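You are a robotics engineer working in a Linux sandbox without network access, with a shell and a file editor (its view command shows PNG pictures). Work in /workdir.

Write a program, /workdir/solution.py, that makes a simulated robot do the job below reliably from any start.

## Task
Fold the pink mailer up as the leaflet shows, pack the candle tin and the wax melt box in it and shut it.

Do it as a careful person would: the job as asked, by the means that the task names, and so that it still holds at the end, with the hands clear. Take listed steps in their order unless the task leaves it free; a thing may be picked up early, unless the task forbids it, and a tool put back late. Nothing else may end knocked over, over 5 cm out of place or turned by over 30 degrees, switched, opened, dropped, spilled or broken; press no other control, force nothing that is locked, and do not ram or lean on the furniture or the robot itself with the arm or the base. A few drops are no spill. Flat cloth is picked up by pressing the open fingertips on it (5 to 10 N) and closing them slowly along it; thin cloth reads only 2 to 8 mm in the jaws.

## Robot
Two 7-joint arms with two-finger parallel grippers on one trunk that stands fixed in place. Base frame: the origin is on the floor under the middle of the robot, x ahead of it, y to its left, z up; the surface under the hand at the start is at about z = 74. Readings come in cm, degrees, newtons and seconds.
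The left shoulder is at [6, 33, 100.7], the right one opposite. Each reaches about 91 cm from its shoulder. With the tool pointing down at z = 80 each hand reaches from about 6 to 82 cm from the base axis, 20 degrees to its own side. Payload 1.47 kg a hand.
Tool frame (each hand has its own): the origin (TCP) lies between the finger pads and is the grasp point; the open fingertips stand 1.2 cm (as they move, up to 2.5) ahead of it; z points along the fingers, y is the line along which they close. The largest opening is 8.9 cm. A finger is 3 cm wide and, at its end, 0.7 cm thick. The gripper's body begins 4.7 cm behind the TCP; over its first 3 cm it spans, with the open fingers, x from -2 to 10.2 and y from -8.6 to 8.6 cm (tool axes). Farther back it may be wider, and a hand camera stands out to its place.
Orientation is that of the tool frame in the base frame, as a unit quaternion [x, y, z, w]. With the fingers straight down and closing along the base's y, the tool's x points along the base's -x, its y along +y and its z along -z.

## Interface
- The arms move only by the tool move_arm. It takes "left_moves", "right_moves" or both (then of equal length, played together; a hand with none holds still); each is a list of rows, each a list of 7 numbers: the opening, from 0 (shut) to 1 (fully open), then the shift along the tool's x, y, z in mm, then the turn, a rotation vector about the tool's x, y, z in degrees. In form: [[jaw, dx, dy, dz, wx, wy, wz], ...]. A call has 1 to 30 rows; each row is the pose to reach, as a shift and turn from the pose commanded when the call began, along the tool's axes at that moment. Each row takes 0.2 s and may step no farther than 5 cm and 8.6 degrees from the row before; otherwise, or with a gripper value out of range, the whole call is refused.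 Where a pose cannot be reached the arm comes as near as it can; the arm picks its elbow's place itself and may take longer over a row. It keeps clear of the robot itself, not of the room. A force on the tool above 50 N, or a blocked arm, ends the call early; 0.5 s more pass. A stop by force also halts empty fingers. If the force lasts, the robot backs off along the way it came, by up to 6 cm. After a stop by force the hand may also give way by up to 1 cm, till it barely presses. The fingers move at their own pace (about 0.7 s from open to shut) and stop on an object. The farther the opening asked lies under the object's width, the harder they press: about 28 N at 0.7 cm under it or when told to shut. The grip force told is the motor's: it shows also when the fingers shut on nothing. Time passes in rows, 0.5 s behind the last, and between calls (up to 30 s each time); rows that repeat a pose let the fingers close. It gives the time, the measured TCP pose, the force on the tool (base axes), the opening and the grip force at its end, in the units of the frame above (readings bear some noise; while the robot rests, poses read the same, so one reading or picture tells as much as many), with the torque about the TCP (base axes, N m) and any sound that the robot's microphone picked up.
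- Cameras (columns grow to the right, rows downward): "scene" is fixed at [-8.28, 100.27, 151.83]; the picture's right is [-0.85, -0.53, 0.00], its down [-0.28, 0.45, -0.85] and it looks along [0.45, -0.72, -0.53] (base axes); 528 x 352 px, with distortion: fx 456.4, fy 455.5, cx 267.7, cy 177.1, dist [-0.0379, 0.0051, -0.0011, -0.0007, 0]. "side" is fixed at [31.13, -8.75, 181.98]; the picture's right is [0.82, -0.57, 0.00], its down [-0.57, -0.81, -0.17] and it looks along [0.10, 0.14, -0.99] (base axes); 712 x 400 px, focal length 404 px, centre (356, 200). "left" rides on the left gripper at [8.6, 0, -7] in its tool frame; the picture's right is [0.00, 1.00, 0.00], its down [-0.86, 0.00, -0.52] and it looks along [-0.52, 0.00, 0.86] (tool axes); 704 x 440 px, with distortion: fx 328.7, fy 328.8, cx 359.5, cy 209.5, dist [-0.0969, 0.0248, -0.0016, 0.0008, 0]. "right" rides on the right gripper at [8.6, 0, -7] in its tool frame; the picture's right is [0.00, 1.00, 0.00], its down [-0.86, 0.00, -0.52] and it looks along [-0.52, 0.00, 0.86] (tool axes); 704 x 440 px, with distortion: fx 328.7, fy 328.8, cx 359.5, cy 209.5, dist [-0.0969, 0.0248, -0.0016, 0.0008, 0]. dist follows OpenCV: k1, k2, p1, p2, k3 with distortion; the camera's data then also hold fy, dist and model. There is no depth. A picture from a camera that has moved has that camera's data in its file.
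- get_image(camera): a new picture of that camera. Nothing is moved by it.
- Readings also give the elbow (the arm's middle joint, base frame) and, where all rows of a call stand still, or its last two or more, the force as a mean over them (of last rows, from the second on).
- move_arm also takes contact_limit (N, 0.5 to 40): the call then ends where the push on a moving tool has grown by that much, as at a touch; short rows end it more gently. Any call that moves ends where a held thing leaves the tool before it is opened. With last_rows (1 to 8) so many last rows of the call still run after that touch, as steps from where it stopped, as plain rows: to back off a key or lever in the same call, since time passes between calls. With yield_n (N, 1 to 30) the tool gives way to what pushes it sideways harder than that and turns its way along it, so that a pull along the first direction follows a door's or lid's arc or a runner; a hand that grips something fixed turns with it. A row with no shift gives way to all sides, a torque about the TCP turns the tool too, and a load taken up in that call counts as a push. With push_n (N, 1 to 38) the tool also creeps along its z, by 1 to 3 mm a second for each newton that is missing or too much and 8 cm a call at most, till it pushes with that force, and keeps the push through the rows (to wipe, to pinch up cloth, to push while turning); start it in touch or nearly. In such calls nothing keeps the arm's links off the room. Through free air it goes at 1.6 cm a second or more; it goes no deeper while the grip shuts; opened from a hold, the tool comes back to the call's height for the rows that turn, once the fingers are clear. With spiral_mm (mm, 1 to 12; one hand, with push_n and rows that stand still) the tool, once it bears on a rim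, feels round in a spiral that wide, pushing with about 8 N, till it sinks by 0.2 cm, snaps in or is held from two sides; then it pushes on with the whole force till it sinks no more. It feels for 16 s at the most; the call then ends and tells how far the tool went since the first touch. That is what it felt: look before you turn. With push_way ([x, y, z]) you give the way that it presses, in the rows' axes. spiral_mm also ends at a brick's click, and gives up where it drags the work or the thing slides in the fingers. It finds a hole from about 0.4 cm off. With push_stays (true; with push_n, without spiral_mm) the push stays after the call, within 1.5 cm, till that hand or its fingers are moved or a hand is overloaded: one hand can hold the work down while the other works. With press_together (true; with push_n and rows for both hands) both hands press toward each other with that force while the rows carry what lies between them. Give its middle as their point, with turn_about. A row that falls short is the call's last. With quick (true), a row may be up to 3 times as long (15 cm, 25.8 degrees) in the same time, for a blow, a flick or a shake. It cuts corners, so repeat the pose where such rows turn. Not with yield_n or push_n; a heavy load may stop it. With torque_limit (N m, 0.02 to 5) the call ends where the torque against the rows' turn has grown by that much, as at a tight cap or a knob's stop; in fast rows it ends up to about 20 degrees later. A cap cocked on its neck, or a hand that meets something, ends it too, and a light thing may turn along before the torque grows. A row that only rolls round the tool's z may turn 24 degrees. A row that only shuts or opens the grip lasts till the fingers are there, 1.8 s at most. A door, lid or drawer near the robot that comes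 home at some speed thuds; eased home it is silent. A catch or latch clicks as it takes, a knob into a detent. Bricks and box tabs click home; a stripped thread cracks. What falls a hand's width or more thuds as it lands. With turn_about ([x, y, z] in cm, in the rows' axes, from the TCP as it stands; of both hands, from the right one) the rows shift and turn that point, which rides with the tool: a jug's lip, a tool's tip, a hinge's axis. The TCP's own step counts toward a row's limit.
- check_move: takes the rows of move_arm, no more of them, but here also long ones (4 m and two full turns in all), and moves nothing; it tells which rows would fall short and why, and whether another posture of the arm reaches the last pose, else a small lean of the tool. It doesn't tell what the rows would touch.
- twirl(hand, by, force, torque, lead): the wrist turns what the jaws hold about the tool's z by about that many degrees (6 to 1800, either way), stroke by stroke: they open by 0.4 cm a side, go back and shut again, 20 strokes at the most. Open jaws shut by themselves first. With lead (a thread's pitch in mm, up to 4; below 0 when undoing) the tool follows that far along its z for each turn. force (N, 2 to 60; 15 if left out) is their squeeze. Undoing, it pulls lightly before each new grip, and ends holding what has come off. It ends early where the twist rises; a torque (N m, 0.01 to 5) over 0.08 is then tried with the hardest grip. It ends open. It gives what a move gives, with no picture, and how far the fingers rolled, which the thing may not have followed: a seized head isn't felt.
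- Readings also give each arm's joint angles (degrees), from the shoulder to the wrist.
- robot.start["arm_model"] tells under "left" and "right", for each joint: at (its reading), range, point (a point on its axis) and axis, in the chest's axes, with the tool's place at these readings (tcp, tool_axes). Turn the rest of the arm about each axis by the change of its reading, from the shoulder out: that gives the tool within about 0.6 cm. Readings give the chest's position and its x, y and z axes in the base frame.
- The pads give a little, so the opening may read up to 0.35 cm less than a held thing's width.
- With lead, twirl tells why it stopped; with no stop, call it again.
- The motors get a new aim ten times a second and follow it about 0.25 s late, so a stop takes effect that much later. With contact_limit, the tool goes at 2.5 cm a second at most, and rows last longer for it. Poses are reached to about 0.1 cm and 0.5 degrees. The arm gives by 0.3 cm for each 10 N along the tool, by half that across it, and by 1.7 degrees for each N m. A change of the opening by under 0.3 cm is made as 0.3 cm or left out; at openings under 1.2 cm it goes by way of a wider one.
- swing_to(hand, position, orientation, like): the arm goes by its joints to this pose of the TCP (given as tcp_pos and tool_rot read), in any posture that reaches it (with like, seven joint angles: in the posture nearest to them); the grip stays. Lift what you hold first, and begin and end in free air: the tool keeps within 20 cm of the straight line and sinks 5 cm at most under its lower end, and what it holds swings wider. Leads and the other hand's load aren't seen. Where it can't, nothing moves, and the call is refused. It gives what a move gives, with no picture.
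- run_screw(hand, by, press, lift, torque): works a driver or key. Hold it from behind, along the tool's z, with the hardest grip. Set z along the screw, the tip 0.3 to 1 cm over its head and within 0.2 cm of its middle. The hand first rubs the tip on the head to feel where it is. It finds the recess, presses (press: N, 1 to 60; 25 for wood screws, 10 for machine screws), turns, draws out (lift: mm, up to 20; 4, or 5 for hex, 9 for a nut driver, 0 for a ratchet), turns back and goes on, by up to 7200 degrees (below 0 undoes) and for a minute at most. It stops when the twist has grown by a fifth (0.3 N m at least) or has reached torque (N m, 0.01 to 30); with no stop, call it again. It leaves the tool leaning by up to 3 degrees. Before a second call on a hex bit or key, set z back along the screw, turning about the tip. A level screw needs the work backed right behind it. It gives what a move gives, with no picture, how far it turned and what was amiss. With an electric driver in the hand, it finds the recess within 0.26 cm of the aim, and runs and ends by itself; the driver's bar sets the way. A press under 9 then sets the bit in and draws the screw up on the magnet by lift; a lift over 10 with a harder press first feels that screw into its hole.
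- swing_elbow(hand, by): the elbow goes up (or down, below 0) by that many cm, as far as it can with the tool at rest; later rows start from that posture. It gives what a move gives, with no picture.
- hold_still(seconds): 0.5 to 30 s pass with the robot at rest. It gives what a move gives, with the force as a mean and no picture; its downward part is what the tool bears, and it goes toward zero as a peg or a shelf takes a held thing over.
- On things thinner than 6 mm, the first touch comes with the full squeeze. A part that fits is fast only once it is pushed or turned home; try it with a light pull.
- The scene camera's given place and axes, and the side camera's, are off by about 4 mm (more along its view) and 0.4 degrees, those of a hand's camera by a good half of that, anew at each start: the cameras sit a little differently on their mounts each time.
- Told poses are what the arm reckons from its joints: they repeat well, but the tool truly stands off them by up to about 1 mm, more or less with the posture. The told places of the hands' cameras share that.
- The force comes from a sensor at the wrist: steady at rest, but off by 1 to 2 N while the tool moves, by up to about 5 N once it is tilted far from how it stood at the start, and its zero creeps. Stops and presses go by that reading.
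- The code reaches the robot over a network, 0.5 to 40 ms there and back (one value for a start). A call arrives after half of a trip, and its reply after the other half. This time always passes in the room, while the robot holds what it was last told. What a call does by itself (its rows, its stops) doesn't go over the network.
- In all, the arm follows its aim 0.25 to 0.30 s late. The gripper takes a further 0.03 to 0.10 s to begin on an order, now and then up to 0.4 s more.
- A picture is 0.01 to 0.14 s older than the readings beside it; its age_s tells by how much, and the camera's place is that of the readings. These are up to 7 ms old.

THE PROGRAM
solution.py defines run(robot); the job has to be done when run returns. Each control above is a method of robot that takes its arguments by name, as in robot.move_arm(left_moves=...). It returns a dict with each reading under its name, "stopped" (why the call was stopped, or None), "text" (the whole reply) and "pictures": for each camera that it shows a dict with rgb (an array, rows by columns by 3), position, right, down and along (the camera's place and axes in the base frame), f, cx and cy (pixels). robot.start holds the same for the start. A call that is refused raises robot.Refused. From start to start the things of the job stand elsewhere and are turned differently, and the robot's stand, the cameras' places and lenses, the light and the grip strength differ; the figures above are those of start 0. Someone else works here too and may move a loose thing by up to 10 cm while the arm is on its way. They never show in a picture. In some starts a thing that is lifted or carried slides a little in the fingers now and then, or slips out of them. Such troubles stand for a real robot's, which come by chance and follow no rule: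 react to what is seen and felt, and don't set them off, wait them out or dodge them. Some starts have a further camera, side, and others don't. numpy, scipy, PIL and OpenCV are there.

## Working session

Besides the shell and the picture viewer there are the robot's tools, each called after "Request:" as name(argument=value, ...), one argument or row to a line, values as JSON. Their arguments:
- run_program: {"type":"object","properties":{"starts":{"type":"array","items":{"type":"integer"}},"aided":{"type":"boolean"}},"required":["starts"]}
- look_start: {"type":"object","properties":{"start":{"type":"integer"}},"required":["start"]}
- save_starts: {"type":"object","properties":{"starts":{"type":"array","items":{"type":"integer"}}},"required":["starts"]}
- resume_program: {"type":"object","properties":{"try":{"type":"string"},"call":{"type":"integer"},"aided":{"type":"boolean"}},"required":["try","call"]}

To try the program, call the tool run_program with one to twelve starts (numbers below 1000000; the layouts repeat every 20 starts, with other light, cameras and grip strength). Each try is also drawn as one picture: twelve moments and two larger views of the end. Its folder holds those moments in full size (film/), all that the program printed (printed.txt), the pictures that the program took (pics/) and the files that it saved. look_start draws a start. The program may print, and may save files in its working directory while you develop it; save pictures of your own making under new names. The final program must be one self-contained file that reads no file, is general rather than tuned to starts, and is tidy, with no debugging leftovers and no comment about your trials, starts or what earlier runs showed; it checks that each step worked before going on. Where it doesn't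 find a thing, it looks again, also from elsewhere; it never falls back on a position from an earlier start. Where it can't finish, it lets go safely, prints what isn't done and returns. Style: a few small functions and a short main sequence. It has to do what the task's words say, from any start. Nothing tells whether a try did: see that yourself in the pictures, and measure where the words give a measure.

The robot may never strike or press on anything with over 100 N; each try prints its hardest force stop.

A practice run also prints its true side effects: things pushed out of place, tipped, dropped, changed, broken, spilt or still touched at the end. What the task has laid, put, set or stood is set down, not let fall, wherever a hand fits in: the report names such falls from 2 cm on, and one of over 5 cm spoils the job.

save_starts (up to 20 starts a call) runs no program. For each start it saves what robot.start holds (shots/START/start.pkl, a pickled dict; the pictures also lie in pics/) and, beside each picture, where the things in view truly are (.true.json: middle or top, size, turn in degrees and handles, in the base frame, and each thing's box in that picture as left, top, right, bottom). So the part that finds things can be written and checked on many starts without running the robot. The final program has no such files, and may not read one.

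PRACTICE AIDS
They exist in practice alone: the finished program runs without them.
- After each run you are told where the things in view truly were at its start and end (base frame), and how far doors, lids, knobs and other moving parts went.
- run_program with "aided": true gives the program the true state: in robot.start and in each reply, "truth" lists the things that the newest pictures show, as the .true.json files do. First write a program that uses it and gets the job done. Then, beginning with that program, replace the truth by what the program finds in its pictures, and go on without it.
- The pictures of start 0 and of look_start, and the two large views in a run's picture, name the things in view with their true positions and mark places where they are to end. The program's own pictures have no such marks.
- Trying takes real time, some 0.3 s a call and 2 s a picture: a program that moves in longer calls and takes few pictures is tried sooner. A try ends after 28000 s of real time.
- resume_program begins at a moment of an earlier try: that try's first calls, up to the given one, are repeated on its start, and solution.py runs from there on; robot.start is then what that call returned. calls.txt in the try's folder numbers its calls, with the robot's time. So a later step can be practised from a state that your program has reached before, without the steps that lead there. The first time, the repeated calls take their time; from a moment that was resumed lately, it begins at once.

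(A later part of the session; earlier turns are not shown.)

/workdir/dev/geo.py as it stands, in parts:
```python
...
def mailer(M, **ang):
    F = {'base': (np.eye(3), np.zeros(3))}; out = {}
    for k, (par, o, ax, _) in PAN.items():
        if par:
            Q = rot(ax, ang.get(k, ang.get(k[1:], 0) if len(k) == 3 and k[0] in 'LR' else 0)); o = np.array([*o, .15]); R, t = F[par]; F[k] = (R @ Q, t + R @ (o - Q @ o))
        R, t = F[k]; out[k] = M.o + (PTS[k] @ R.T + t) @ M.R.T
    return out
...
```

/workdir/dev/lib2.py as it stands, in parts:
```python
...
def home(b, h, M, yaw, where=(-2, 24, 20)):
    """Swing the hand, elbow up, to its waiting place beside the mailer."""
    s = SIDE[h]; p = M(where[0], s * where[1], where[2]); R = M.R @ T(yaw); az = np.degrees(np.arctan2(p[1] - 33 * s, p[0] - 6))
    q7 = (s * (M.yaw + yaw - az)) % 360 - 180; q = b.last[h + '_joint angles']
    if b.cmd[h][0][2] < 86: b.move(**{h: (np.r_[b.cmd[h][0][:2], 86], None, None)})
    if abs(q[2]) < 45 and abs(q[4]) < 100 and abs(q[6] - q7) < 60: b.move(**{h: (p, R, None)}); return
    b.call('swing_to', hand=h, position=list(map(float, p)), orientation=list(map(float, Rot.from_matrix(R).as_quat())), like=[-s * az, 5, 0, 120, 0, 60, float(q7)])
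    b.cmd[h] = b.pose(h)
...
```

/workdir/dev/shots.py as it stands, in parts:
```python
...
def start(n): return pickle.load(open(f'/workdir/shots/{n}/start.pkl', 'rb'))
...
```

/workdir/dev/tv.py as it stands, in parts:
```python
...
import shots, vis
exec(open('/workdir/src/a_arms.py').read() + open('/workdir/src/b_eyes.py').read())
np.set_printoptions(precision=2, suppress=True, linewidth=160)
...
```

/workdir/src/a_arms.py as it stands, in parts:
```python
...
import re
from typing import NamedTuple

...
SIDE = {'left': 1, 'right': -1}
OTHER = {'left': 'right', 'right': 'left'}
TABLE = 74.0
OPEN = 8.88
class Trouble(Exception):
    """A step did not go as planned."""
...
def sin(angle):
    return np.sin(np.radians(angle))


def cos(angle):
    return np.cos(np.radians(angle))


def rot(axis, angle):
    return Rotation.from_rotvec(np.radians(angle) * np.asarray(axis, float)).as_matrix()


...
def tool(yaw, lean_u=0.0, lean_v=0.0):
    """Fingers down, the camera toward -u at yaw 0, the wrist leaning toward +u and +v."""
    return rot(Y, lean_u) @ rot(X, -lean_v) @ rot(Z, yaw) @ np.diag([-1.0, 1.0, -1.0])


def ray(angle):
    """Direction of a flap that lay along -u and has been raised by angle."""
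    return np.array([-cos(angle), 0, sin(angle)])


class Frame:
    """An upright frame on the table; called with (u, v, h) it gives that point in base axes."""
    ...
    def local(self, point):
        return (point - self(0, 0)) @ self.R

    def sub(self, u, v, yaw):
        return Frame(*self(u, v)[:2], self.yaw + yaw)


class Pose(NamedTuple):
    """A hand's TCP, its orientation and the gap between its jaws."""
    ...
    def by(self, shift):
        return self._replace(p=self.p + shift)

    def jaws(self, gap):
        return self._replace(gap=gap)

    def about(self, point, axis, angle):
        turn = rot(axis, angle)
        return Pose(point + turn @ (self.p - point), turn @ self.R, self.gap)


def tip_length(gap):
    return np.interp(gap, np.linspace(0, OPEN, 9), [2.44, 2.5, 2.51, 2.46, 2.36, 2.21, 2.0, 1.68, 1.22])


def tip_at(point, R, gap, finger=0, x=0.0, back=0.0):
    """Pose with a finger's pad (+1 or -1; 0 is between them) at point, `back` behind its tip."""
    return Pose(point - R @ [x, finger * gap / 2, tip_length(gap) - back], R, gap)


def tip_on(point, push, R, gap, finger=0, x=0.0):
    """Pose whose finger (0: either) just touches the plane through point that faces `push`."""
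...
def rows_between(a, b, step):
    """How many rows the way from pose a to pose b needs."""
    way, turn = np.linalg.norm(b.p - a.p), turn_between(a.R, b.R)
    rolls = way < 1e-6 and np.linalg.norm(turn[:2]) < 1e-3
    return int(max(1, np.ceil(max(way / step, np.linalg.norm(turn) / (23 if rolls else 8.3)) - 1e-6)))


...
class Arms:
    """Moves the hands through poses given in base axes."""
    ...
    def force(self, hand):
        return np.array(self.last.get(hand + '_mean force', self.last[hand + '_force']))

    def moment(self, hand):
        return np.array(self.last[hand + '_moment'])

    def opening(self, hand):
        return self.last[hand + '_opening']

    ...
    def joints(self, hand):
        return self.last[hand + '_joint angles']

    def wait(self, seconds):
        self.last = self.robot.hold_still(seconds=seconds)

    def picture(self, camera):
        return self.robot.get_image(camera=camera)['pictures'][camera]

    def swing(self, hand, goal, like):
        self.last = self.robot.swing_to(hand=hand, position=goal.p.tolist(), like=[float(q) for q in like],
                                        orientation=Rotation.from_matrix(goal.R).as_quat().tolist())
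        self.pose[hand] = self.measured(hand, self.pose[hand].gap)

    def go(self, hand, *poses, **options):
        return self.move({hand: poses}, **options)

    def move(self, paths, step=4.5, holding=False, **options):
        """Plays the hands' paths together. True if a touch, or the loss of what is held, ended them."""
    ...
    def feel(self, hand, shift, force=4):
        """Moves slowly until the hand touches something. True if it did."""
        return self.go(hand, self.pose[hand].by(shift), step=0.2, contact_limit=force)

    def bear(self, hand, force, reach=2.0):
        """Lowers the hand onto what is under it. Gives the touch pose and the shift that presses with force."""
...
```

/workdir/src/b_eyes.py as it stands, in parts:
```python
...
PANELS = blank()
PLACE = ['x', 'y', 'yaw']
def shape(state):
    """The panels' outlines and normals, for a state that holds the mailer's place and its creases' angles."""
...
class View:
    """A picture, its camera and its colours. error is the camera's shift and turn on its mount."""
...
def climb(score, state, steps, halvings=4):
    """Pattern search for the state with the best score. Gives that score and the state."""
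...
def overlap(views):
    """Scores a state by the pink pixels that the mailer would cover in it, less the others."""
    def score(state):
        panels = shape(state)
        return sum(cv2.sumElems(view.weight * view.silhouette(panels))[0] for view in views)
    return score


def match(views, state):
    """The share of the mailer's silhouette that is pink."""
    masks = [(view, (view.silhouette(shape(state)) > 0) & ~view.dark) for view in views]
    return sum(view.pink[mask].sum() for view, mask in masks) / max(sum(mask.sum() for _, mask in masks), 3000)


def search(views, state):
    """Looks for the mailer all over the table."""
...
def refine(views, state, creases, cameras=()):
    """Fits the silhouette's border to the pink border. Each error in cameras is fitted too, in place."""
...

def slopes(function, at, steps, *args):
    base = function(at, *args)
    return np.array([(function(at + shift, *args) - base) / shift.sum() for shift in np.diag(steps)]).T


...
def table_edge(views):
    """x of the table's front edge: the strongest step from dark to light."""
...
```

View /workdir/v/a.png

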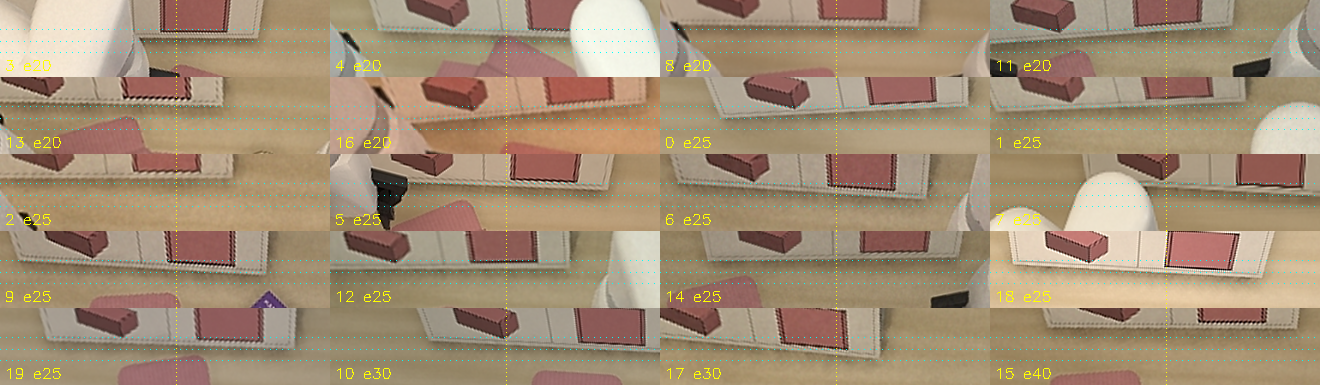

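View /workdir/shots/3/pics/000_scene.png

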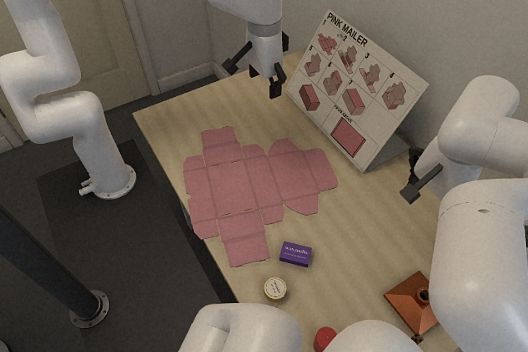

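```bash
cd /workdir
cat > src/c_skills.py <<'E'


# ---------------------------------------------------------------- moving and holding the mailer

def hold(arms, hand, point, R, force=15):
    """Pins the card to the table with the shut fingers."""
    spot = tip_on(point, -Z, R, 0)
    arms.go(hand, spot.by(9 * Z), spot.by(0.7 * Z))
    arms.press(hand, force)


def brace(arms, hand, M):
    """Steadies the box with two fingertips on a side wall's top."""
    s = SIDE[hand]
    spot = tip_at(M(-2.2, 8.85 * s, 7.5), M.R @ tool(270 * s, 0, 20 * s), 3.55, x=-1.55)
    arms.go(hand, spot.by(5 * Z + 4 * s * M.v), spot.by(0.7 * Z), spot.by(0.7 * Z))
    arms.press(hand, 14)


def clamp(arms, hand, M):
    """Steadies the box by gripping a finished side wall."""
    s = SIDE[hand]
    spot = tip_at(M(0.5, 9 * s, 3.5), M.R @ tool(0, -15), 3.5)
    arms.go(hand, spot.by(9 * Z), spot, spot.jaws(0.5), spot.jaws(0.5))


def drag(arms, M, goal):
    """Slides the flat blank toward goal under two fingers, which overshoot because they slip."""
    far = max(np.linalg.norm(goal(6, v) - M(6, v)) for v in (-12, 12))
    gain, u = min(1.3 + 0.3 / far, 14 / far), np.clip(50 - (M.x + goal.x) / 2, 0, 9)
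    way = [Frame(*(np.array([M.x, M.y, M.yaw]) * (1 - t) + t * np.array([goal.x, goal.y, goal.yaw])))
           for t in np.linspace(0, gain, int(gain * far) + 3)]
    spots = {h: [tip_at(F(u, 11.5 * s), tool(270 * s), 0) for F in way] for h, s in SIDE.items()}
    arms.move({h: [spots[h][0].by(4 * Z), spots[h][0].by(0.7 * Z)] for h in SIDE})
    arms.move({h: [arms.pose[h]] * 3 for h in SIDE}, push_n=7)
    arms.move({h: [q.by((arms.pose[h].p - q.p) * Z) for q in spots[h][1:] + spots[h][-1:]] for h in SIDE}, push_n=7)
    return goal


def tow(arms, M, wall, goal):
    """Takes the raised front wall in the right hand and slides the mailer to goal."""
    def grip(F, gap, up=0.0):
        return tip_at(F(-5.65, -3.2, 0.15) + F.R @ ray(wall) * (4.3 + up), F.R @ tool(270, wall - 90), gap)

    arms.go('right', grip(M, 4.4, 8), grip(M, 4.4), grip(M, 0), grip(M, 0))
    if arms.opening('right') < 0.12:
        raise Trouble('the fingers missed the front wall')
    arms.go('right', grip(goal, 0), grip(goal, 0), step=1.2)
    arms.go('right', grip(goal, 3), grip(goal, 3), grip(goal, 3, 8))


# ---------------------------------------------------------------- folding

def raise_front(arms, M, angle):
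    """A slanted pad catches the front wall's edge, which has to overhang or stand up, and sweeps it over."""
    F = M.sub(-5.65, -3.2, 0)
    R = F.R @ tool(270, -22)

    def pose(a, deeper=0.0):
        reach, face = np.interp(a, [35, 60], [1.3, 1.6]), 0.15 * Z - 0.15 * ray(a + 90)
        back = reach if a < 68 else 0
        return tip_at(F(*(face + (6.85 - reach + back) * ray(a) + deeper * ray(max(a, 68) + 90))), R, 4.44, -1, back=back)

    ready = pose(angle, -0.35 - angle / 30)
    sweep = [a for a in (*range(0, 50, 5), *range(50, 140, 10), 136, 140, 140) if a >= angle]
    arms.go('right', ready.by(-10 * R @ Z), ready.by(-2 * R @ Z), ready, *[pose(a, 0.2) for a in sweep])
    arms.wait(7)
    arms.go('right', *[pose(a) for a in range(130, 60, -10)])


def prise(arms, hand, F, length, yaw, angle=0.0, top=45, dwell=0):
    """One fingertip pins a flap at its crease, the other pad grips its free edge, and the hand rocks back.

    F lies on the crease with u pointing away from the flap."""
    pivot, tilt = np.array([0.9 if angle else 0.6, 0, 0.3]), 0.0 if angle else -1.8

    def span(lean):
        along, edge = rot(Y, lean) @ X, pivot + rot(Y, lean) @ [-0.6, 0, length * sin(angle)] - 0.15 * Z
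        return along @ edge + np.sqrt((along @ edge) ** 2 - edge @ edge + length ** 2)

    def pose(lean, shift, slack):
        pin = F(*(pivot + rot(Y, lean) @ [-0.6, 0, 0])) + shift
        at = tip_at(pin, F.R @ tool(yaw, lean + tilt), span(lean) + max(slack, -0.2), -1 if yaw == 90 else 1)
        return at.jaws(span(0 if lean < 25 or top < 30 else top) + slack)

    arms.go(hand, pose(0, 8 * Z, 0.4), *[pose(0, 0.6 * Z, 0.4)] * 2)
    free, unloaded = arms.force(hand), arms.moment(hand)
    if not arms.feel(hand, -1.6 * Z):
        raise Trouble('no table under the fingers')
    level, light = (arms.pose[hand].p - pose(0, 0 * Z, 0.4).p) * Z, arms.force(hand) - free
    probe = level - 0.45 * Z
    arms.go(hand, *[pose(0, probe, 0.4)] * 3)

    # The probing press tells how deep 20 N lie and whether both fingertips bear.
    f, m = arms.force(hand) - free, arms.moment(hand) - unloaded
    stiffness, load = np.clip((f[2] - light[2]) / 0.39, 12, 40), max(f[2], 5)
    down = probe - (20 - f[2]) / stiffness * Z + f * [1, 1, 0] / load * 0.67
    if not angle:
        lever = (m @ F.v + 0.02 * f @ F.u) / load / 0.035
        more = np.clip(0.6 * (lever + 0.4), -0.5, 1.0)
        tilt, down = tilt + more, down - 0.06 * more * Z
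    arms.go(hand, pose(0, probe, 0.4), *[pose(0, probe, -0.1)] * 2, pose(0.3, (down + probe) / 2, -0.1),
            *[pose(0.6, down, -0.55)] * 2)

    leans = [*np.arange(1.5, 24, 1.5), *np.linspace(24, top, 8 if top > 30 else 2), *[top] * 7]
    lost = arms.go(hand, *[pose(a, down + F.u * min(0.7, a / 10, 0.2 + a / 50), -0.55) for a in leans], holding=True)
    if dwell and not lost:
        arms.wait(dwell)
    if lost or arms.grip(hand) < 3:
        raise Trouble('the edge slipped off the pad')
    rest = max(2, top - 0.42 * (top + angle) - 4)
    arms.go(hand, *[pose(a, down + 0.4 * F.u, -0.55) for a in np.linspace(top, rest, 5)[1:]],
            pose(rest, (down + level) / 2, 0.3), *[pose(rest, level + h * Z, 1.4) for h in (0.3, 0.5, 6)])


def raise_back(arms, M, wall, tuck):
    """Takes the raised tuck flap, at angle tuck to the table, and pulls lid and back wall over with it."""
    def hinge(a):
        return M(5.65, 0, 0.15) + 17.9 * M.R @ ray(180 - a)

    upright, depth = max(75, tuck), min(3.2, 17.9 * sin(wall) + 6.24 * sin(tuck) + 0.1)
    R = M.R @ tool(90, 90 - upright)

    def seize(a, slack=0.0):
        edge = hinge(wall) + M.R @ (6.24 * ray(180 - a) + 0.15 * ray(270 - a))
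        gap = (depth * sin(upright - a) + 0.3) / cos(upright - a) if a < upright else 0
        return tip_at(edge - slack * R @ Y, R, gap + 2 * slack, -1, back=depth)

    def pull(a, bend=None):
        bend = bend or np.interp(a, [0, 75, 140], [75, 100, 103])
        return seize(upright).about(hinge(wall), -M.v, bend - upright).by(hinge(a) - hinge(wall)).jaws(0)

    arms.go('left', seize(tuck, 1.5).by(7 * Z), seize(tuck, 1.5), seize(tuck, 0.4),
            *[seize(a, -0.2) for a in np.linspace(tuck, upright, 7)], *[pull(wall, upright)] * 2)
    if arms.opening('left') < 0.12:
        raise Trouble('the fingers missed the tuck flap')
    if arms.go('left', *[pull(a) for a in np.linspace(wall, 143, 30)[1:]], pull(143), holding=True):
        raise Trouble('the tuck flap slipped')
    arms.wait(7)
    arms.go('left', *[pull(a, 103) for a in np.linspace(135, 83, 9)], *[pull(83, 90)] * 2)
    arms.go('left', *[pull(83, 90).jaws(3.5)] * 2, pull(83, 90).jaws(3.5).by(6 * Z))


def bend_ear(arms, hand, M, end, wall, top):
    """The shut fingers sweep an ear of the front (end -1) or back (end 1) wall inward."""
    s = SIDE[hand]
    inward, out = M.R @ (ray(wall + 90) * [-end, 1, 1]), s * M.v
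    hinge = M(5.65 * end, 9 * s, 0.15) + 3.6 * M.R @ (ray(wall) * [-end, 1, 1])

    def pose(a, clear=0.0):
        push = cos(a) * inward - sin(a) * out
        R = M.R @ rot(Z, s * end * np.interp(a, [60, 160], [0, 20])) @ tool(90 * s, 0, 58 * s)
        return tip_on(hinge + 3.8 * (cos(a) * out + sin(a) * inward) - (0.15 + clear) * push, push, R, 0, x=1.55)

    ready = pose(0, 0.9)
    arms.go(hand, ready.by(8 * out + 6 * Z), ready.by(3 * out + Z), ready,
            *[pose(a) for a in np.linspace(0, top, 13)], pose(top))
    arms.wait(5)
    arms.go(hand, *[pose(a) for a in np.linspace(top, 70, 6)], pose(70, 0.5).by(7 * out + 4 * Z))


def pull_upright(arms, hand, M, front, back):
    """Two fingertips on the ears' top edges draw the leaning front and back walls upright."""
    s = SIDE[hand]

    def pose(t):
        (u0, h0), (u1, h1) = [(5.65 + 5.7 * cos(a) - 4.1 * sin(a), 0.15 + 5.7 * sin(a) + 4.1 * cos(a))
                              for a in (front + t * (92 - front), back + t * (92 - back))]
        R = M.R @ tool(270 * s, -np.degrees(np.arctan2(h1 - h0, u0 + u1)), 6 * s)
        return tip_at(M((u1 - u0) / 2, 9.4 * s, (h0 + h1) / 2), R, min(OPEN, u0 + u1 - 1))

    arms.go(hand, arms.pose[hand].by(11 * Z), pose(0).by(5 * Z), *[pose(0).by(0.7 * Z)] * 2)
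    touch, shift = arms.bear(hand, 14)
    down = (touch.p + shift - pose(0).p) * Z
    arms.go(hand, *[pose(min(t, 1)).by(down) for t in np.arange(0, 1.5, 0.2)])


class SideWall:
    """Rolls a side wall up and over. Its shape is given by the outer wall's angle and the inner wall's bend."""

    def __init__(self, arms, hand, M):
        self.arms, self.hand, self.s = arms, hand, SIDE[hand]
        self.F = M.sub(0.5, 9.33 * self.s, -90 * self.s)

    def pose(self, outer, bend, lean, over, gap=0.0, deeper=0.0):
        """The leading finger against the inner wall, reaching `over` past its edge."""
        edge = 0.15 * Z + 6.9 * ray(outer) + 0.68 * ray(outer + max(min(12, bend / 4), bend - 130)) + 6.74 * ray(outer + bend)
        slope = max(outer + bend, 90 + lean)
        point = edge - 0.15 * ray(outer + bend + 90) - over * ray(slope) + deeper * ray(slope + 90)
        R = self.F.R @ tool(90 * self.s, lean, -self.s * np.interp(bend, [110, 150], [0, 22]))
        return tip_on(self.F(*point), self.F.R @ ray(slope + 90), R, gap, -self.s)

    def astride(self, bend):
        """As pose, with the trailing finger backing the upright outer wall."""
        lean, clear, gap = np.interp(bend, [75, 135], [-35, 0]), np.interp(bend, [65, 90], [0.8, 0]), 4.4
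        for _ in range(6):
            p, R, _ = self.pose(90, bend, lean, 2.5, gap)
            u = max(self.F.local(p + R @ [x, self.s * gap / 2, tip_length(gap)])[0] for x in (-1.55, 1.55))
            gap = float(np.clip(gap + (u + 0.15 + clear) / cos(lean), 0, OPEN))
        return self.pose(90, bend, lean, 2.5, gap)

    def lift(self, bend):
        ready = self.pose(0, bend, -25, 1.0, deeper=-1.0)
        sweep = [self.pose(a, np.interp(a, [0, 70], [bend, 60]), np.interp(a, [0, 30], [-25, -35]),
                           np.interp(a, [0, 25], [1.0, 2.5]), np.interp(a, [30, 70], [0, 6.4]), 0.15)
                 for a in (*range(3, 24, 3), *np.linspace(24, 90, 10), 90)]
        self.arms.go(self.hand, *[ready.by(h * Z) for h in (9, 2, 0.6)], self.pose(0, bend, -25, 1.0), *sweep)
        self.arms.go(self.hand, *[self.astride(b) for b in (*range(68, 111, 7), 110)])

    def roll(self):
        p, R, gap = self.astride(150)
        high = self.F.local(p + R @ Z * tip_length(gap))[2]
        pinch = [tip_at(self.F(max(w, 1) / 2 - 0.15, 0, h), R, w) for w, h in np.linspace((gap, high), (0.75, 2.7), 7)]
        self.arms.go(self.hand, *[self.astride(b) for b in np.linspace(110, 150, 7)[1:]], *pinch, pinch[-1])

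    def lock(self):
        """Presses the wall's top with the palm until its tabs click into the base."""
        arms, hand = self.arms, self.hand
        for k in range(8):
            try:
                arms.go(hand, *[arms.pose[hand]] * 12, push_n=38, push_way=(-Z @ arms.pose[hand].R).tolist())
            except Trouble as trouble:
                print(f'While pressing the {hand} wall: {trouble}')
            if 'click' in arms.last['text']:
                arms.go(hand, arms.pose[hand].by(0.8 * Z), *[arms.pose[hand].by(0.8 * Z).jaws(2.7)] * 2)
                return
            if k % 2:
                arms.lift(hand, 1.4)
        raise Trouble('no click')


def along_lid(M, angle):
    """Direction up a lid that has been shut by angle."""
    return M.R @ ray(90 - angle)


def lid_hinge(M):
    return M(5.65, 0, 0.15) + 6.9 * along_lid(M, -2)


def bend_tuck(arms, hand, M, lid, tuck):
    """Grips the tuck flap from the side and twists it forward about its crease."""
    s, crease = SIDE[hand], lid_hinge(M) + 10.96 * along_lid(M, lid)
    R = M.R @ rot(Y, -lid - tuck) @ tool(270 * s, 0, 60 * s)
    grip = tip_at(crease + 3.2 * along_lid(M, lid + tuck) + 5 * s * M.v, R, 0)
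    arms.go(hand, grip.by(-9 * R @ Z).jaws(4.4), *[grip.jaws(4.4)] * 2, grip, grip)
    if arms.opening(hand) < 0.12:
        raise Trouble('the fingers missed the tuck flap')
    arms.go(hand, *[grip.about(crease, -M.v, min(a, 100) - tuck) for a in np.arange(tuck, 125, 7.7)])
    arms.wait(2)
    back = [grip.about(crease, -M.v, a - tuck) for a in np.linspace(100, 55, 7)]
    loose = back[-1].jaws(2.7)
    arms.go(hand, *back, loose, loose, loose.by(-9 * loose.R @ Z))


def bend_wing(arms, hand, M, lid):
    """One finger sweeps a wing forward and in while the other backs the lid."""
    s = SIDE[hand]
    out, ahead, R = s * M.v, along_lid(M, lid + 90), M.R @ tool(270 * s, 0, 55 * s)
    hinge = lid_hinge(M) + 7 * along_lid(M, lid) + 8.2 * out

    def pose(a, clear=0.0):
        push, gap = cos(a) * ahead - sin(a) * out, 4.4 * sin(max(a, 90)) + np.interp(a, [90, 125], [1.4, 0.3])
        return tip_on(hinge + 4.4 * (cos(a) * out + sin(a) * ahead) - (0.15 + clear) * push, push, R, gap, -s, -1.55)

    arms.go(hand, pose(0, 1).by(7 * out + 5 * Z), pose(0, 1), *[pose(a) for a in range(0, 161, 10)], pose(160))
    arms.wait(6)
    arms.go(hand, *[pose(a) for a in range(160, 99, -15)], pose(90, 0.5), pose(90, 0.5).by(8 * out + 3 * Z))


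def shut_lid(arms, hand, M, tuck):
    """One finger leads the tuck flap down behind the front wall, then the other presses the lid home."""
    s = SIDE[hand]
    way = np.array([(0, tuck, 3.5, 0), (12, tuck + 6, 3.5, 0), (25, 68, 3.5, 0), (35, 78, 3.5, 0), (42, 90, 3.5, 5),
                    (48, 103, 3.4, 12), (53, 110, 3.2, 18), (61, 111, 3.0, 25), (67, 109, 2.9, 28)])

    def lead(t):
        lid, flap, reach, lean = [np.interp(t, range(len(way)), column) for column in way.T]
        crease, over = lid_hinge(M) + 10.96 * along_lid(M, lid), along_lid(M, lid - 90)
        point = crease + reach * along_lid(M, lid + flap) + 0.15 * along_lid(M, lid + flap - 90)
        gap = 5.0 if t <= 4 else ((point - crease) @ over - 0.15) / (along_lid(M, 90 + lean) @ over)
        return tip_at(point, M.R @ tool(270 * s, -lean), gap, -s)

    def press(lid):
        point = lid_hinge(M) + 7.3 * along_lid(M, lid) + 0.15 * along_lid(M, lid - 90)
        return tip_on(point, along_lid(M, lid + 90), M.R @ tool(270 * s, np.interp(lid, [67, 80], [-28, 0])), 6.66, s)

    arms.go(hand, lead(0).by(7 * Z + 16 * s * M.v), lead(0).by(7 * Z), lead(0).by(Z))
    arms.go(hand, *[lead(t) for t in np.arange(0, 8.3, 0.25)])
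    arms.go(hand, *[press(a) for a in (*np.linspace(68, 89, 12), 89, 92, 92, 92)])
    arms.wait(8)
    arms.go(hand, press(88), press(84), step=1.5)


# ---------------------------------------------------------------- the goods

class Good(NamedTuple):
    """A thing to pack. It is gripped across its width, offset toward the robot, with the hand pitched back."""
    name: str
    find: Callable
    width: float
    radius: float
    symmetry: float
    offset: float
    pitch: float

    def grip(self, F, floor=0.0):
        point = F(-self.offset, 0, floor + 0.45 + 1.55 * sin(self.pitch))
        return tip_at(point, F.R @ tool(0, -self.pitch), self.width)

    def turned(self, F, most):
        """The same thing's frame with the largest yaw up to most."""
        return Frame(F.x, F.y, most - (most - F.yaw) % self.symmetry)


TIN = Good('candle tin', find_tin, 5.4, 2.7, 1, 0.0, 18)
WAX = Good('wax melt box', find_wax, 4.6, 4.3, 180, 1.0, 5)


def take(arms, good, F):
    around = good.grip(F).jaws(good.width + 2.2)
    arms.go('right', around.by(3.2 * Z))
    if arms.go('right', around, step=0.5, contact_limit=8):
        raise Trouble('the fingers met something')
    arms.go('right', *[around.jaws(good.width - 0.8)] * 3)
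    if abs(arms.opening('right') - good.width) > 0.45:
        raise Trouble(f'the {good.name} is not in the jaws')


def carry(arms, good, *poses):
    """Carries the thing through the poses and sets it down at the last one."""
    *way, end = [pose.jaws(good.width - 0.8) for pose in poses]
    lost = arms.go('right', *way, *[end.by(1.8 * Z)] * 2, step=3, holding=True)
    if lost or arms.opening('right') < good.width - 0.45:
        raise Trouble(f'the {good.name} slipped out')
    arms.feel('right', -2.8 * Z)
    loose = arms.pose['right'].jaws(good.width + 0.6)
    arms.go('right', loose, loose, loose.by(11 * Z))


def shove(arms, M, u, v, s):
    """The shut fingers push the tin from (u, v) toward the box's side s."""
    def pose(tin, h):
        return tip_at(M(u, tin - 4.5 * s, h), M.R @ tool(0, -18, 15 * s), 0)

    arms.go('right', *[pose(v - 0.6 * s, 11)] * 3, pose(v - 0.6 * s, 1.4), pose(v, 1.4))
    arms.go('right', *[pose(5.4 * s, 1.4)] * 2, pose(4.6 * s, 1.5), pose(4.6 * s, 12), step=1.0)
E
cat > src/d_main.py <<'E'


# ---------------------------------------------------------------- looking and checking

PLATFORM = 16.5     # x up to which the robot's own platform reaches
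WORK_Y = 12.0       # the mailer is folded here, where both hands reach all of it
EARS = [f'{side} {end} ear' for side in SIDE for end in ('front', 'back')]


def azimuth(hand, point):
    return np.degrees(np.arctan2(point[1] - 33 * SIDE[hand], point[0] - 6))


class Job:
    """What is known of the table, the mailer and the goods."""

    def __init__(self, robot):
        self.arms, self.errors = Arms(robot), {h: np.zeros(6) for h in SIDE}
        self.state = search([View(p) for p in robot.start['pictures'].values()], dict.fromkeys(PANELS, 0.0))
        self.loose, self.goods, self.edge, self.station = set(), {}, None, None

    @property
    def M(self):
        return Frame(*(self.state[k] for k in PLACE))

    def view(self, hand):
        return View(self.arms.picture(hand), self.errors[hand])

    def lookout(self, hand, yaw):
        """The hand's place above its side of the mailer. At yaw 90 its camera is inward, at 270 outward."""
        s, M = SIDE[hand], self.M
        F = Frame(np.clip(M.x, 37, 47), np.clip(M.y, 5, 16), np.clip(M.yaw, -10, 10))
        return Pose(F(-2, 20 * s, 26), F.R @ tool(yaw * s, 0, 12 * s), OPEN)

    def face(self, **yaws):
        """Turns hands at their lookouts, elbow up."""
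        for hand, yaw in yaws.items():
            goal, now = self.lookout(hand, yaw), self.arms.pose[hand]
            if rows_between(now, goal, 3) > 1 or abs(self.arms.joints(hand)[2]) > 25:
                aside = SIDE[hand] * azimuth(hand, goal.p)
                self.arms.swing(hand, goal, [-aside, 5, 0, 120, 0, 60, yaw - aside - 180])

    def withdraw(self):
        """Lifts the hands off the work and brings them to their lookouts."""
        paths = {}
        for hand, now in self.arms.pose.items():
            yaw = SIDE[hand] * np.degrees(np.arctan2(-now.R[0, 1], now.R[1, 1]))
            paths[hand] = [now.by(max(0, TABLE + 21 - now.p[2]) * Z),
                           self.lookout(hand, np.clip((yaw + 30) % 360 - 30, 30, 290))]
        self.arms.move(paths)

    def let_go(self):
        """Sets down what the right hand carries and opens the jaws that grip something."""
        arms = self.arms
        if arms.grip('right') > 3 and any(abs(arms.opening('right') - good.width) < 0.3 for good in self.goods):
            arms.feel('right', (TABLE + 2 - arms.pose['right'].p[2]) * Z)
        arms.move({h: [arms.pose[h].by(0.5 * Z).jaws(min(OPEN, arms.opening(h) + 1.5 * (arms.grip(h) > 3)))] * 3
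                   for h in SIDE})

    def look(self, expected=None):
        """Measures the mailer, with a closer look at what is expected to have changed."""
        self.withdraw()
        self.face(left=270, right=270)
        expected = expected or {}
        self.loose |= set(expected) - set(PLACE)
        self.state = measure([self.view(h) for h in SIDE], self.state, expected, self.loose)

    def until(self, done, step, expected=None, tries=3, look=None):
        """Repeats a step until the pictures show that it has worked."""
        for _ in range(tries):
            if done():
                return
            try:
                step()
            except Trouble as trouble:
                print(f'Setback: {trouble}')
                self.let_go()
            look() if look else self.look(expected)
        if not done():
            raise Trouble('a step failed again and again')

    def bend(self, least, step, expected, tries=3):
        """Repeats a step, with the mailer at its station, until its creases have the least angle."""
        def at_station():
            self.bring(self.station, 2.2)
            step(self.M)

        self.until(lambda: all(self.state[crease] >= least for crease in expected), at_station, expected, tries)

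    def bring(self, goal, slack):
        """Tows the mailer to goal unless it is about there."""
        def step():
            self.face(right=90)
            tow(self.arms, self.M, self.state['front wall'], goal)

        self.until(lambda: np.linalg.norm(self.M(0, 0) - goal(0, 0)) < slack and abs(self.M.yaw - goal.yaw) < 3 * slack,
                   step, {'x': goal.x, 'y': goal.y, 'yaw': goal.yaw})

    def peer(self, good):
        """Looks for a thing inside the box; gives its place in the box's frame or None."""
        self.arms.go('right', Pose(self.M(-3, 0, 22), self.M.R @ tool(0), OPEN))
        found = good.find(self.view('right'), 0.3)
        if found and (np.abs(self.M.local(found(0, 0))) < [5, 8, 1]).all():
            return self.M.local(found(0, 0))[:2]
        return None

    def seek(self, good):
        """Looks for a thing on the table from one side after the other."""
        self.withdraw()
        for hand in ('right', 'left'):
            for yaw in (30, 150, 270, 90, 210):
                self.face(**{hand: yaw})
                self.goods[good] = good.find(self.view(hand), 0)
                if self.goods[good]:
                    return
        raise Trouble(f'the {good.name} is nowhere to be seen')

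    def pick(self, good):
        """Hovers over the thing until it is seen where it was expected, then grips it. Gives its frame."""
        for _ in range(4):
            if not self.goods.get(good):
                self.seek(good)
            F = good.turned(self.goods[good], azimuth('right', self.goods[good](0, 0)) - 25)
            self.withdraw()
            self.face(right=max(0, -F.yaw))
            self.arms.go('right', good.grip(F).by(15 * Z).jaws(OPEN))
            seen = self.goods[good] = good.find(self.view('right'), 0)
            if seen and np.linalg.norm(seen(0, 0) - F(0, 0)) < 3:
                F = good.turned(seen, F.yaw + good.symmetry / 2)
                take(self.arms, good, F)
                return F
        raise Trouble(f'the {good.name} is not where it was seen')


# ---------------------------------------------------------------- the steps

def survey(job):
    """Finds the mailer, the table's edge and the goods, and with them how the hand cameras sit."""
    views = []
    for yaw in (30, 150, 270):
        job.face(left=yaw, right=yaw)
        views += [job.view(hand) for hand in ('right', 'left')]
    job.state = refine(views, search(views, job.state), [], list(job.errors.values()))
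    if match(views, job.state) < 0.9:
        raise Trouble('no flat mailer is to be seen')
    job.edge = table_edge(views)
    for good in (TIN, WAX):
        job.goods[good] = next(filter(None, (good.find(view, 0) for view in views)), None)
        if not job.goods[good]:
            job.seek(good)


def box_station(job):
    return Frame(max(41.3, job.edge + 6.5), WORK_Y, 0)


def make_room(job):
    """Moves goods that lie where the hands will fold to beside the lid."""
    M, outline = box_station(job), np.vstack([edge for edge, _ in shape(job.state)])

    def clearance(point):
        u, v, _ = M.local(point)
        return min(max(u - 11.5, -33 - v), max(u - 31, -20 - v))

    def park(good, other):
        def room(spot):
            return min(clearance(spot) - good.radius, np.linalg.norm(spot - job.goods[other](0, 0)) - 10,
                       np.linalg.norm(outline - spot, axis=1).min() - good.radius - 1, 1) - 0.01 * spot[0]

        F = job.pick(good)
        spot = max((M(u, v) for u in np.arange(12, min(job.edge + 42, 66) - M.x) for v in range(-37, -22)), key=room)
        goal = Frame(*spot[:2], -20)
        carry(job.arms, good, good.grip(F).by(3.4 * Z), good.grip(goal).by(3.4 * Z), good.grip(goal))

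    def look_for(good):
        job.goods[good] = good.find(job.view('right'), 0)
        if not job.goods[good]:
            job.seek(good)

    for good, other in ((TIN, WAX), (WAX, TIN)):
        job.until(lambda: clearance(job.goods[good](0, 0)) > good.radius - 0.5, lambda: park(good, other),
                  look=lambda: look_for(good))
    job.look()


def fold_front_wall(job):
    """The flat card offers no grip, so the front wall is first slid out over the table's edge."""
    least, most = 0.9, min(2.6, job.edge - PLATFORM - 1.9)
    goal = Frame(job.edge + 12.5 - (least + most) / 2, WORK_Y, 0)

    def overhangs():
        M = job.M
        return job.state['front wall'] > 13 or (
            least < job.edge - M(-12.5, -3.2)[0] < most and abs(M.y - goal.y) < 3 and abs(M.yaw) < 4)

    def step():
        job.until(overhangs, lambda: drag(job.arms, job.M, goal), tries=10)
        job.face(right=90)
        hold(job.arms, 'left', job.M(2.5, 5.5, 0.3), job.M.R @ tool(270, 30), 18)
        raise_front(job.arms, job.M, job.state['front wall'] * (job.state['front wall'] > 13))

    job.until(lambda: job.state['front wall'] > 68, step, {'front wall': 80}, tries=4)
    x = np.clip(41.3, job.edge + 3, job.edge + 14.5)
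    job.station = Frame(x, WORK_Y, np.clip(3 * (x - 39.5), -15, 0))
    job.bring(job.station, 1.0)


def loosen_inner_walls(job):
    """Lifts the inner walls' edges off the table while there is still room to rock the hand."""
    for side, s in SIDE.items():
        def step(M):
            job.face(left=180)
            prise(job.arms, 'left', M.sub(0, 16.91 * s, -90 * s), 6.74, 180 + 90 * s)

        job.bend(10, step, {f'{side} inner wall': 17}, tries=5)


def fold_back_wall(job):
    def loosen_tuck(M):
        angle = job.state['tuck flap'] * (job.state['tuck flap'] > 3)
        job.face(left=90)
        prise(job.arms, 'left', M.sub(23.51, 0, 180), 6.24, 270, angle, 45 if angle else 26, 2)

    def step(M):
        if job.state['back wall'] < 10:
            job.bend(27, loosen_tuck, {'tuck flap': 20}, tries=8)
        job.face(left=90, right=180)
        hold(job.arms, 'right', job.M(2.5, -14.5, 0.3), job.M.R @ tool(180, 0, -30))
        raise_back(job.arms, job.M, job.state['back wall'], job.state['back wall'] + job.state['tuck flap'] - 2)

    job.until(lambda: job.state['back wall'] > 62, lambda: step(job.M), {'back wall': 77, 'lid': 0, 'tuck flap': 2})
    job.station = box_station(job)


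def fold_ears(job):
    """The left ears go farther in: their side wall comes last, when the end walls stand upright."""
    for hand, top, rest in (('left', 160, 88), ('right', 140, 77)):
        def step(M):
            s = SIDE[hand]
            job.face(left=90 if hand == 'left' else 270, right=90 if hand == 'right' else 270)
            hold(job.arms, OTHER[hand], M(0, -4.5 * s, 0.3), M.R @ tool(90 * s, 0, -12 * s))
            for end, name in ((1, 'back'), (-1, 'front')):
                if job.state[f'{hand} {name} ear'] < 60:
                    bend_ear(job.arms, hand, M, end, job.state[name + ' wall'], top)

        job.bend(60, step, {f'{hand} front ear': rest, f'{hand} back ear': rest})


def fold_side_walls(job):
    for hand in ('right', 'left'):
        def step(M):
            job.face(**{hand: 30, OTHER[hand]: 270 if hand == 'right' else 30})
            wall = SideWall(job.arms, hand, M)
            if hand == 'right':
                hold(job.arms, 'left', M(0, 5.5, 0.3), M.R @ tool(270, 0, 12))
            else:
                clamp(job.arms, 'right', M)
            wall.lift(job.state[hand + ' inner wall'])
            if hand == 'right':
                pull_upright(job.arms, 'left', M, job.state['front wall'], job.state['back wall'])
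            wall.roll()
            wall.lock()
            if hand == 'left':
                job.arms.go('right', *[job.arms.pose['right'].jaws(2.7)] * 2)
            job.state.update({'front wall': 90, 'back wall': 89, **dict.fromkeys(EARS, 90),
                              hand + ' outer wall': 90, hand + ' wall top': 90, hand + ' inner wall': 90})
            job.loose -= {hand + ' inner wall', *EARS}

        job.bend(80, step, {hand + ' outer wall': 90}, tries=1)
    job.loose = {'lid', 'tuck flap'}


def pack(job):
    """The fingers only fit in the middle of the box, so the tin goes there first and is pushed aside."""
    inside = {}

    def put(good, u, v):
        F, M = job.pick(good), job.M
        goal, aside = M.sub(u, v, 0), M.sub(-1.7, min(-22, M.local(F(0, 0))[1]), 0)
        carry(job.arms, good, *[good.grip(at).by(10 * Z) for at in (F, aside, M.sub(min(u, 0.8), v, 0))],
              good.grip(goal).by(7.5 * Z), good.grip(goal, 0.3))

    def check(good):
        job.withdraw()
        job.face(right=30)
        inside[good] = job.peer(good)
        job.goods[good] = None

    job.until(lambda: inside.get(TIN) is not None, lambda: put(TIN, 2.3, 0.3), look=lambda: check(TIN), tries=4)
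    s = 1 if inside[TIN][1] > -0.7 else -1
    job.until(lambda: s * inside[TIN][1] > 4.6, lambda: shove(job.arms, job.M, *inside[TIN], s), look=lambda: check(TIN))
    job.look()
    job.until(lambda: inside.get(WAX) is not None, lambda: put(WAX, -0.5, -0.6 * s), look=lambda: check(WAX), tries=4)
    job.look()


def fold_lid_flaps(job):
    def tuck(M):
        brace(job.arms, 'left', M)
        bend_tuck(job.arms, 'right', M, job.state['lid'], job.state['tuck flap'])

    job.bend(42, tuck, {'tuck flap': 56})
    for hand in ('right', 'left'):
        def wing(M):
            brace(job.arms, OTHER[hand], M)
            bend_wing(job.arms, hand, M, job.state['lid'])

        job.bend(85, wing, {hand + ' lid wing': 94})


def shut(job):
    def step(M):
        brace(job.arms, 'right', M)
        shut_lid(job.arms, 'left', M, job.state['tuck flap'])
        job.state['tuck flap'] = 90
        job.loose = set()

    job.bend(84, step, {'lid': 90}, tries=1)


STEPS = {'finding the things': survey, 'making room': make_room, 'the front wall': fold_front_wall,
         'loosening the inner walls': loosen_inner_walls, 'the back wall': fold_back_wall, 'the ears': fold_ears,
         'the side walls': fold_side_walls, 'packing': pack, 'the wings and the tuck flap': fold_lid_flaps,
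         'shutting the lid': shut}


def run(robot):
    job, todo = Job(robot), dict(STEPS)
    try:
        for name, step in STEPS.items():
            step(job)
            del todo[name]
        print('The mailer is folded, packed and shut.')
    except (Trouble, robot.Refused) as trouble:
        print(f'Stopping: {trouble}. Not done: {", ".join(todo)}.')
        with suppress(Trouble, robot.Refused):
            job.let_go()
            job.withdraw()
E
python3 - <<'E'
s=open('/workdir/src/a_arms.py').read()
s=s.replace("from typing import NamedTuple","from contextlib import suppress\nfrom typing import Callable, NamedTuple")
open('/workdir/src/a_arms.py','w').write(s)
s=open('/workdir/src/b_eyes.py').read()
s=s.replace('''def slopes(''','''def measure(views, before, expected, loose):
    """The mailer's state after a step that should have brought the expected changes."""
    score, steps = overlap(views), {'x': 2, 'y': 2, 'yaw': 4}

    def settle(state):
        for crease in sorted(set(expected) & loose):
            state = max(({**state, crease: a} for a in (expected[crease], *range(0, 130, 4))),
                        key=lambda trial: score(trial) - 2 * abs(trial[crease] - expected[crease]))
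        return refine(views, climb(score, state, {**steps, **dict.fromkeys(sorted(loose), 4)})[1], sorted(loose))

    guesses = [{**before, **expected}] + [before] * bool(expected)
    state = settle(max((climb(score, guess, steps) for guess in guesses), key=lambda fit: fit[0])[1])
    if match(views, state) < 0.93:
        state = max([state] + [settle(search(views, guess)) for guess in guesses], key=score)
    return state


def slopes(''')
open('/workdir/src/b_eyes.py','w').write(s)
E
```

```text
(no output)
```

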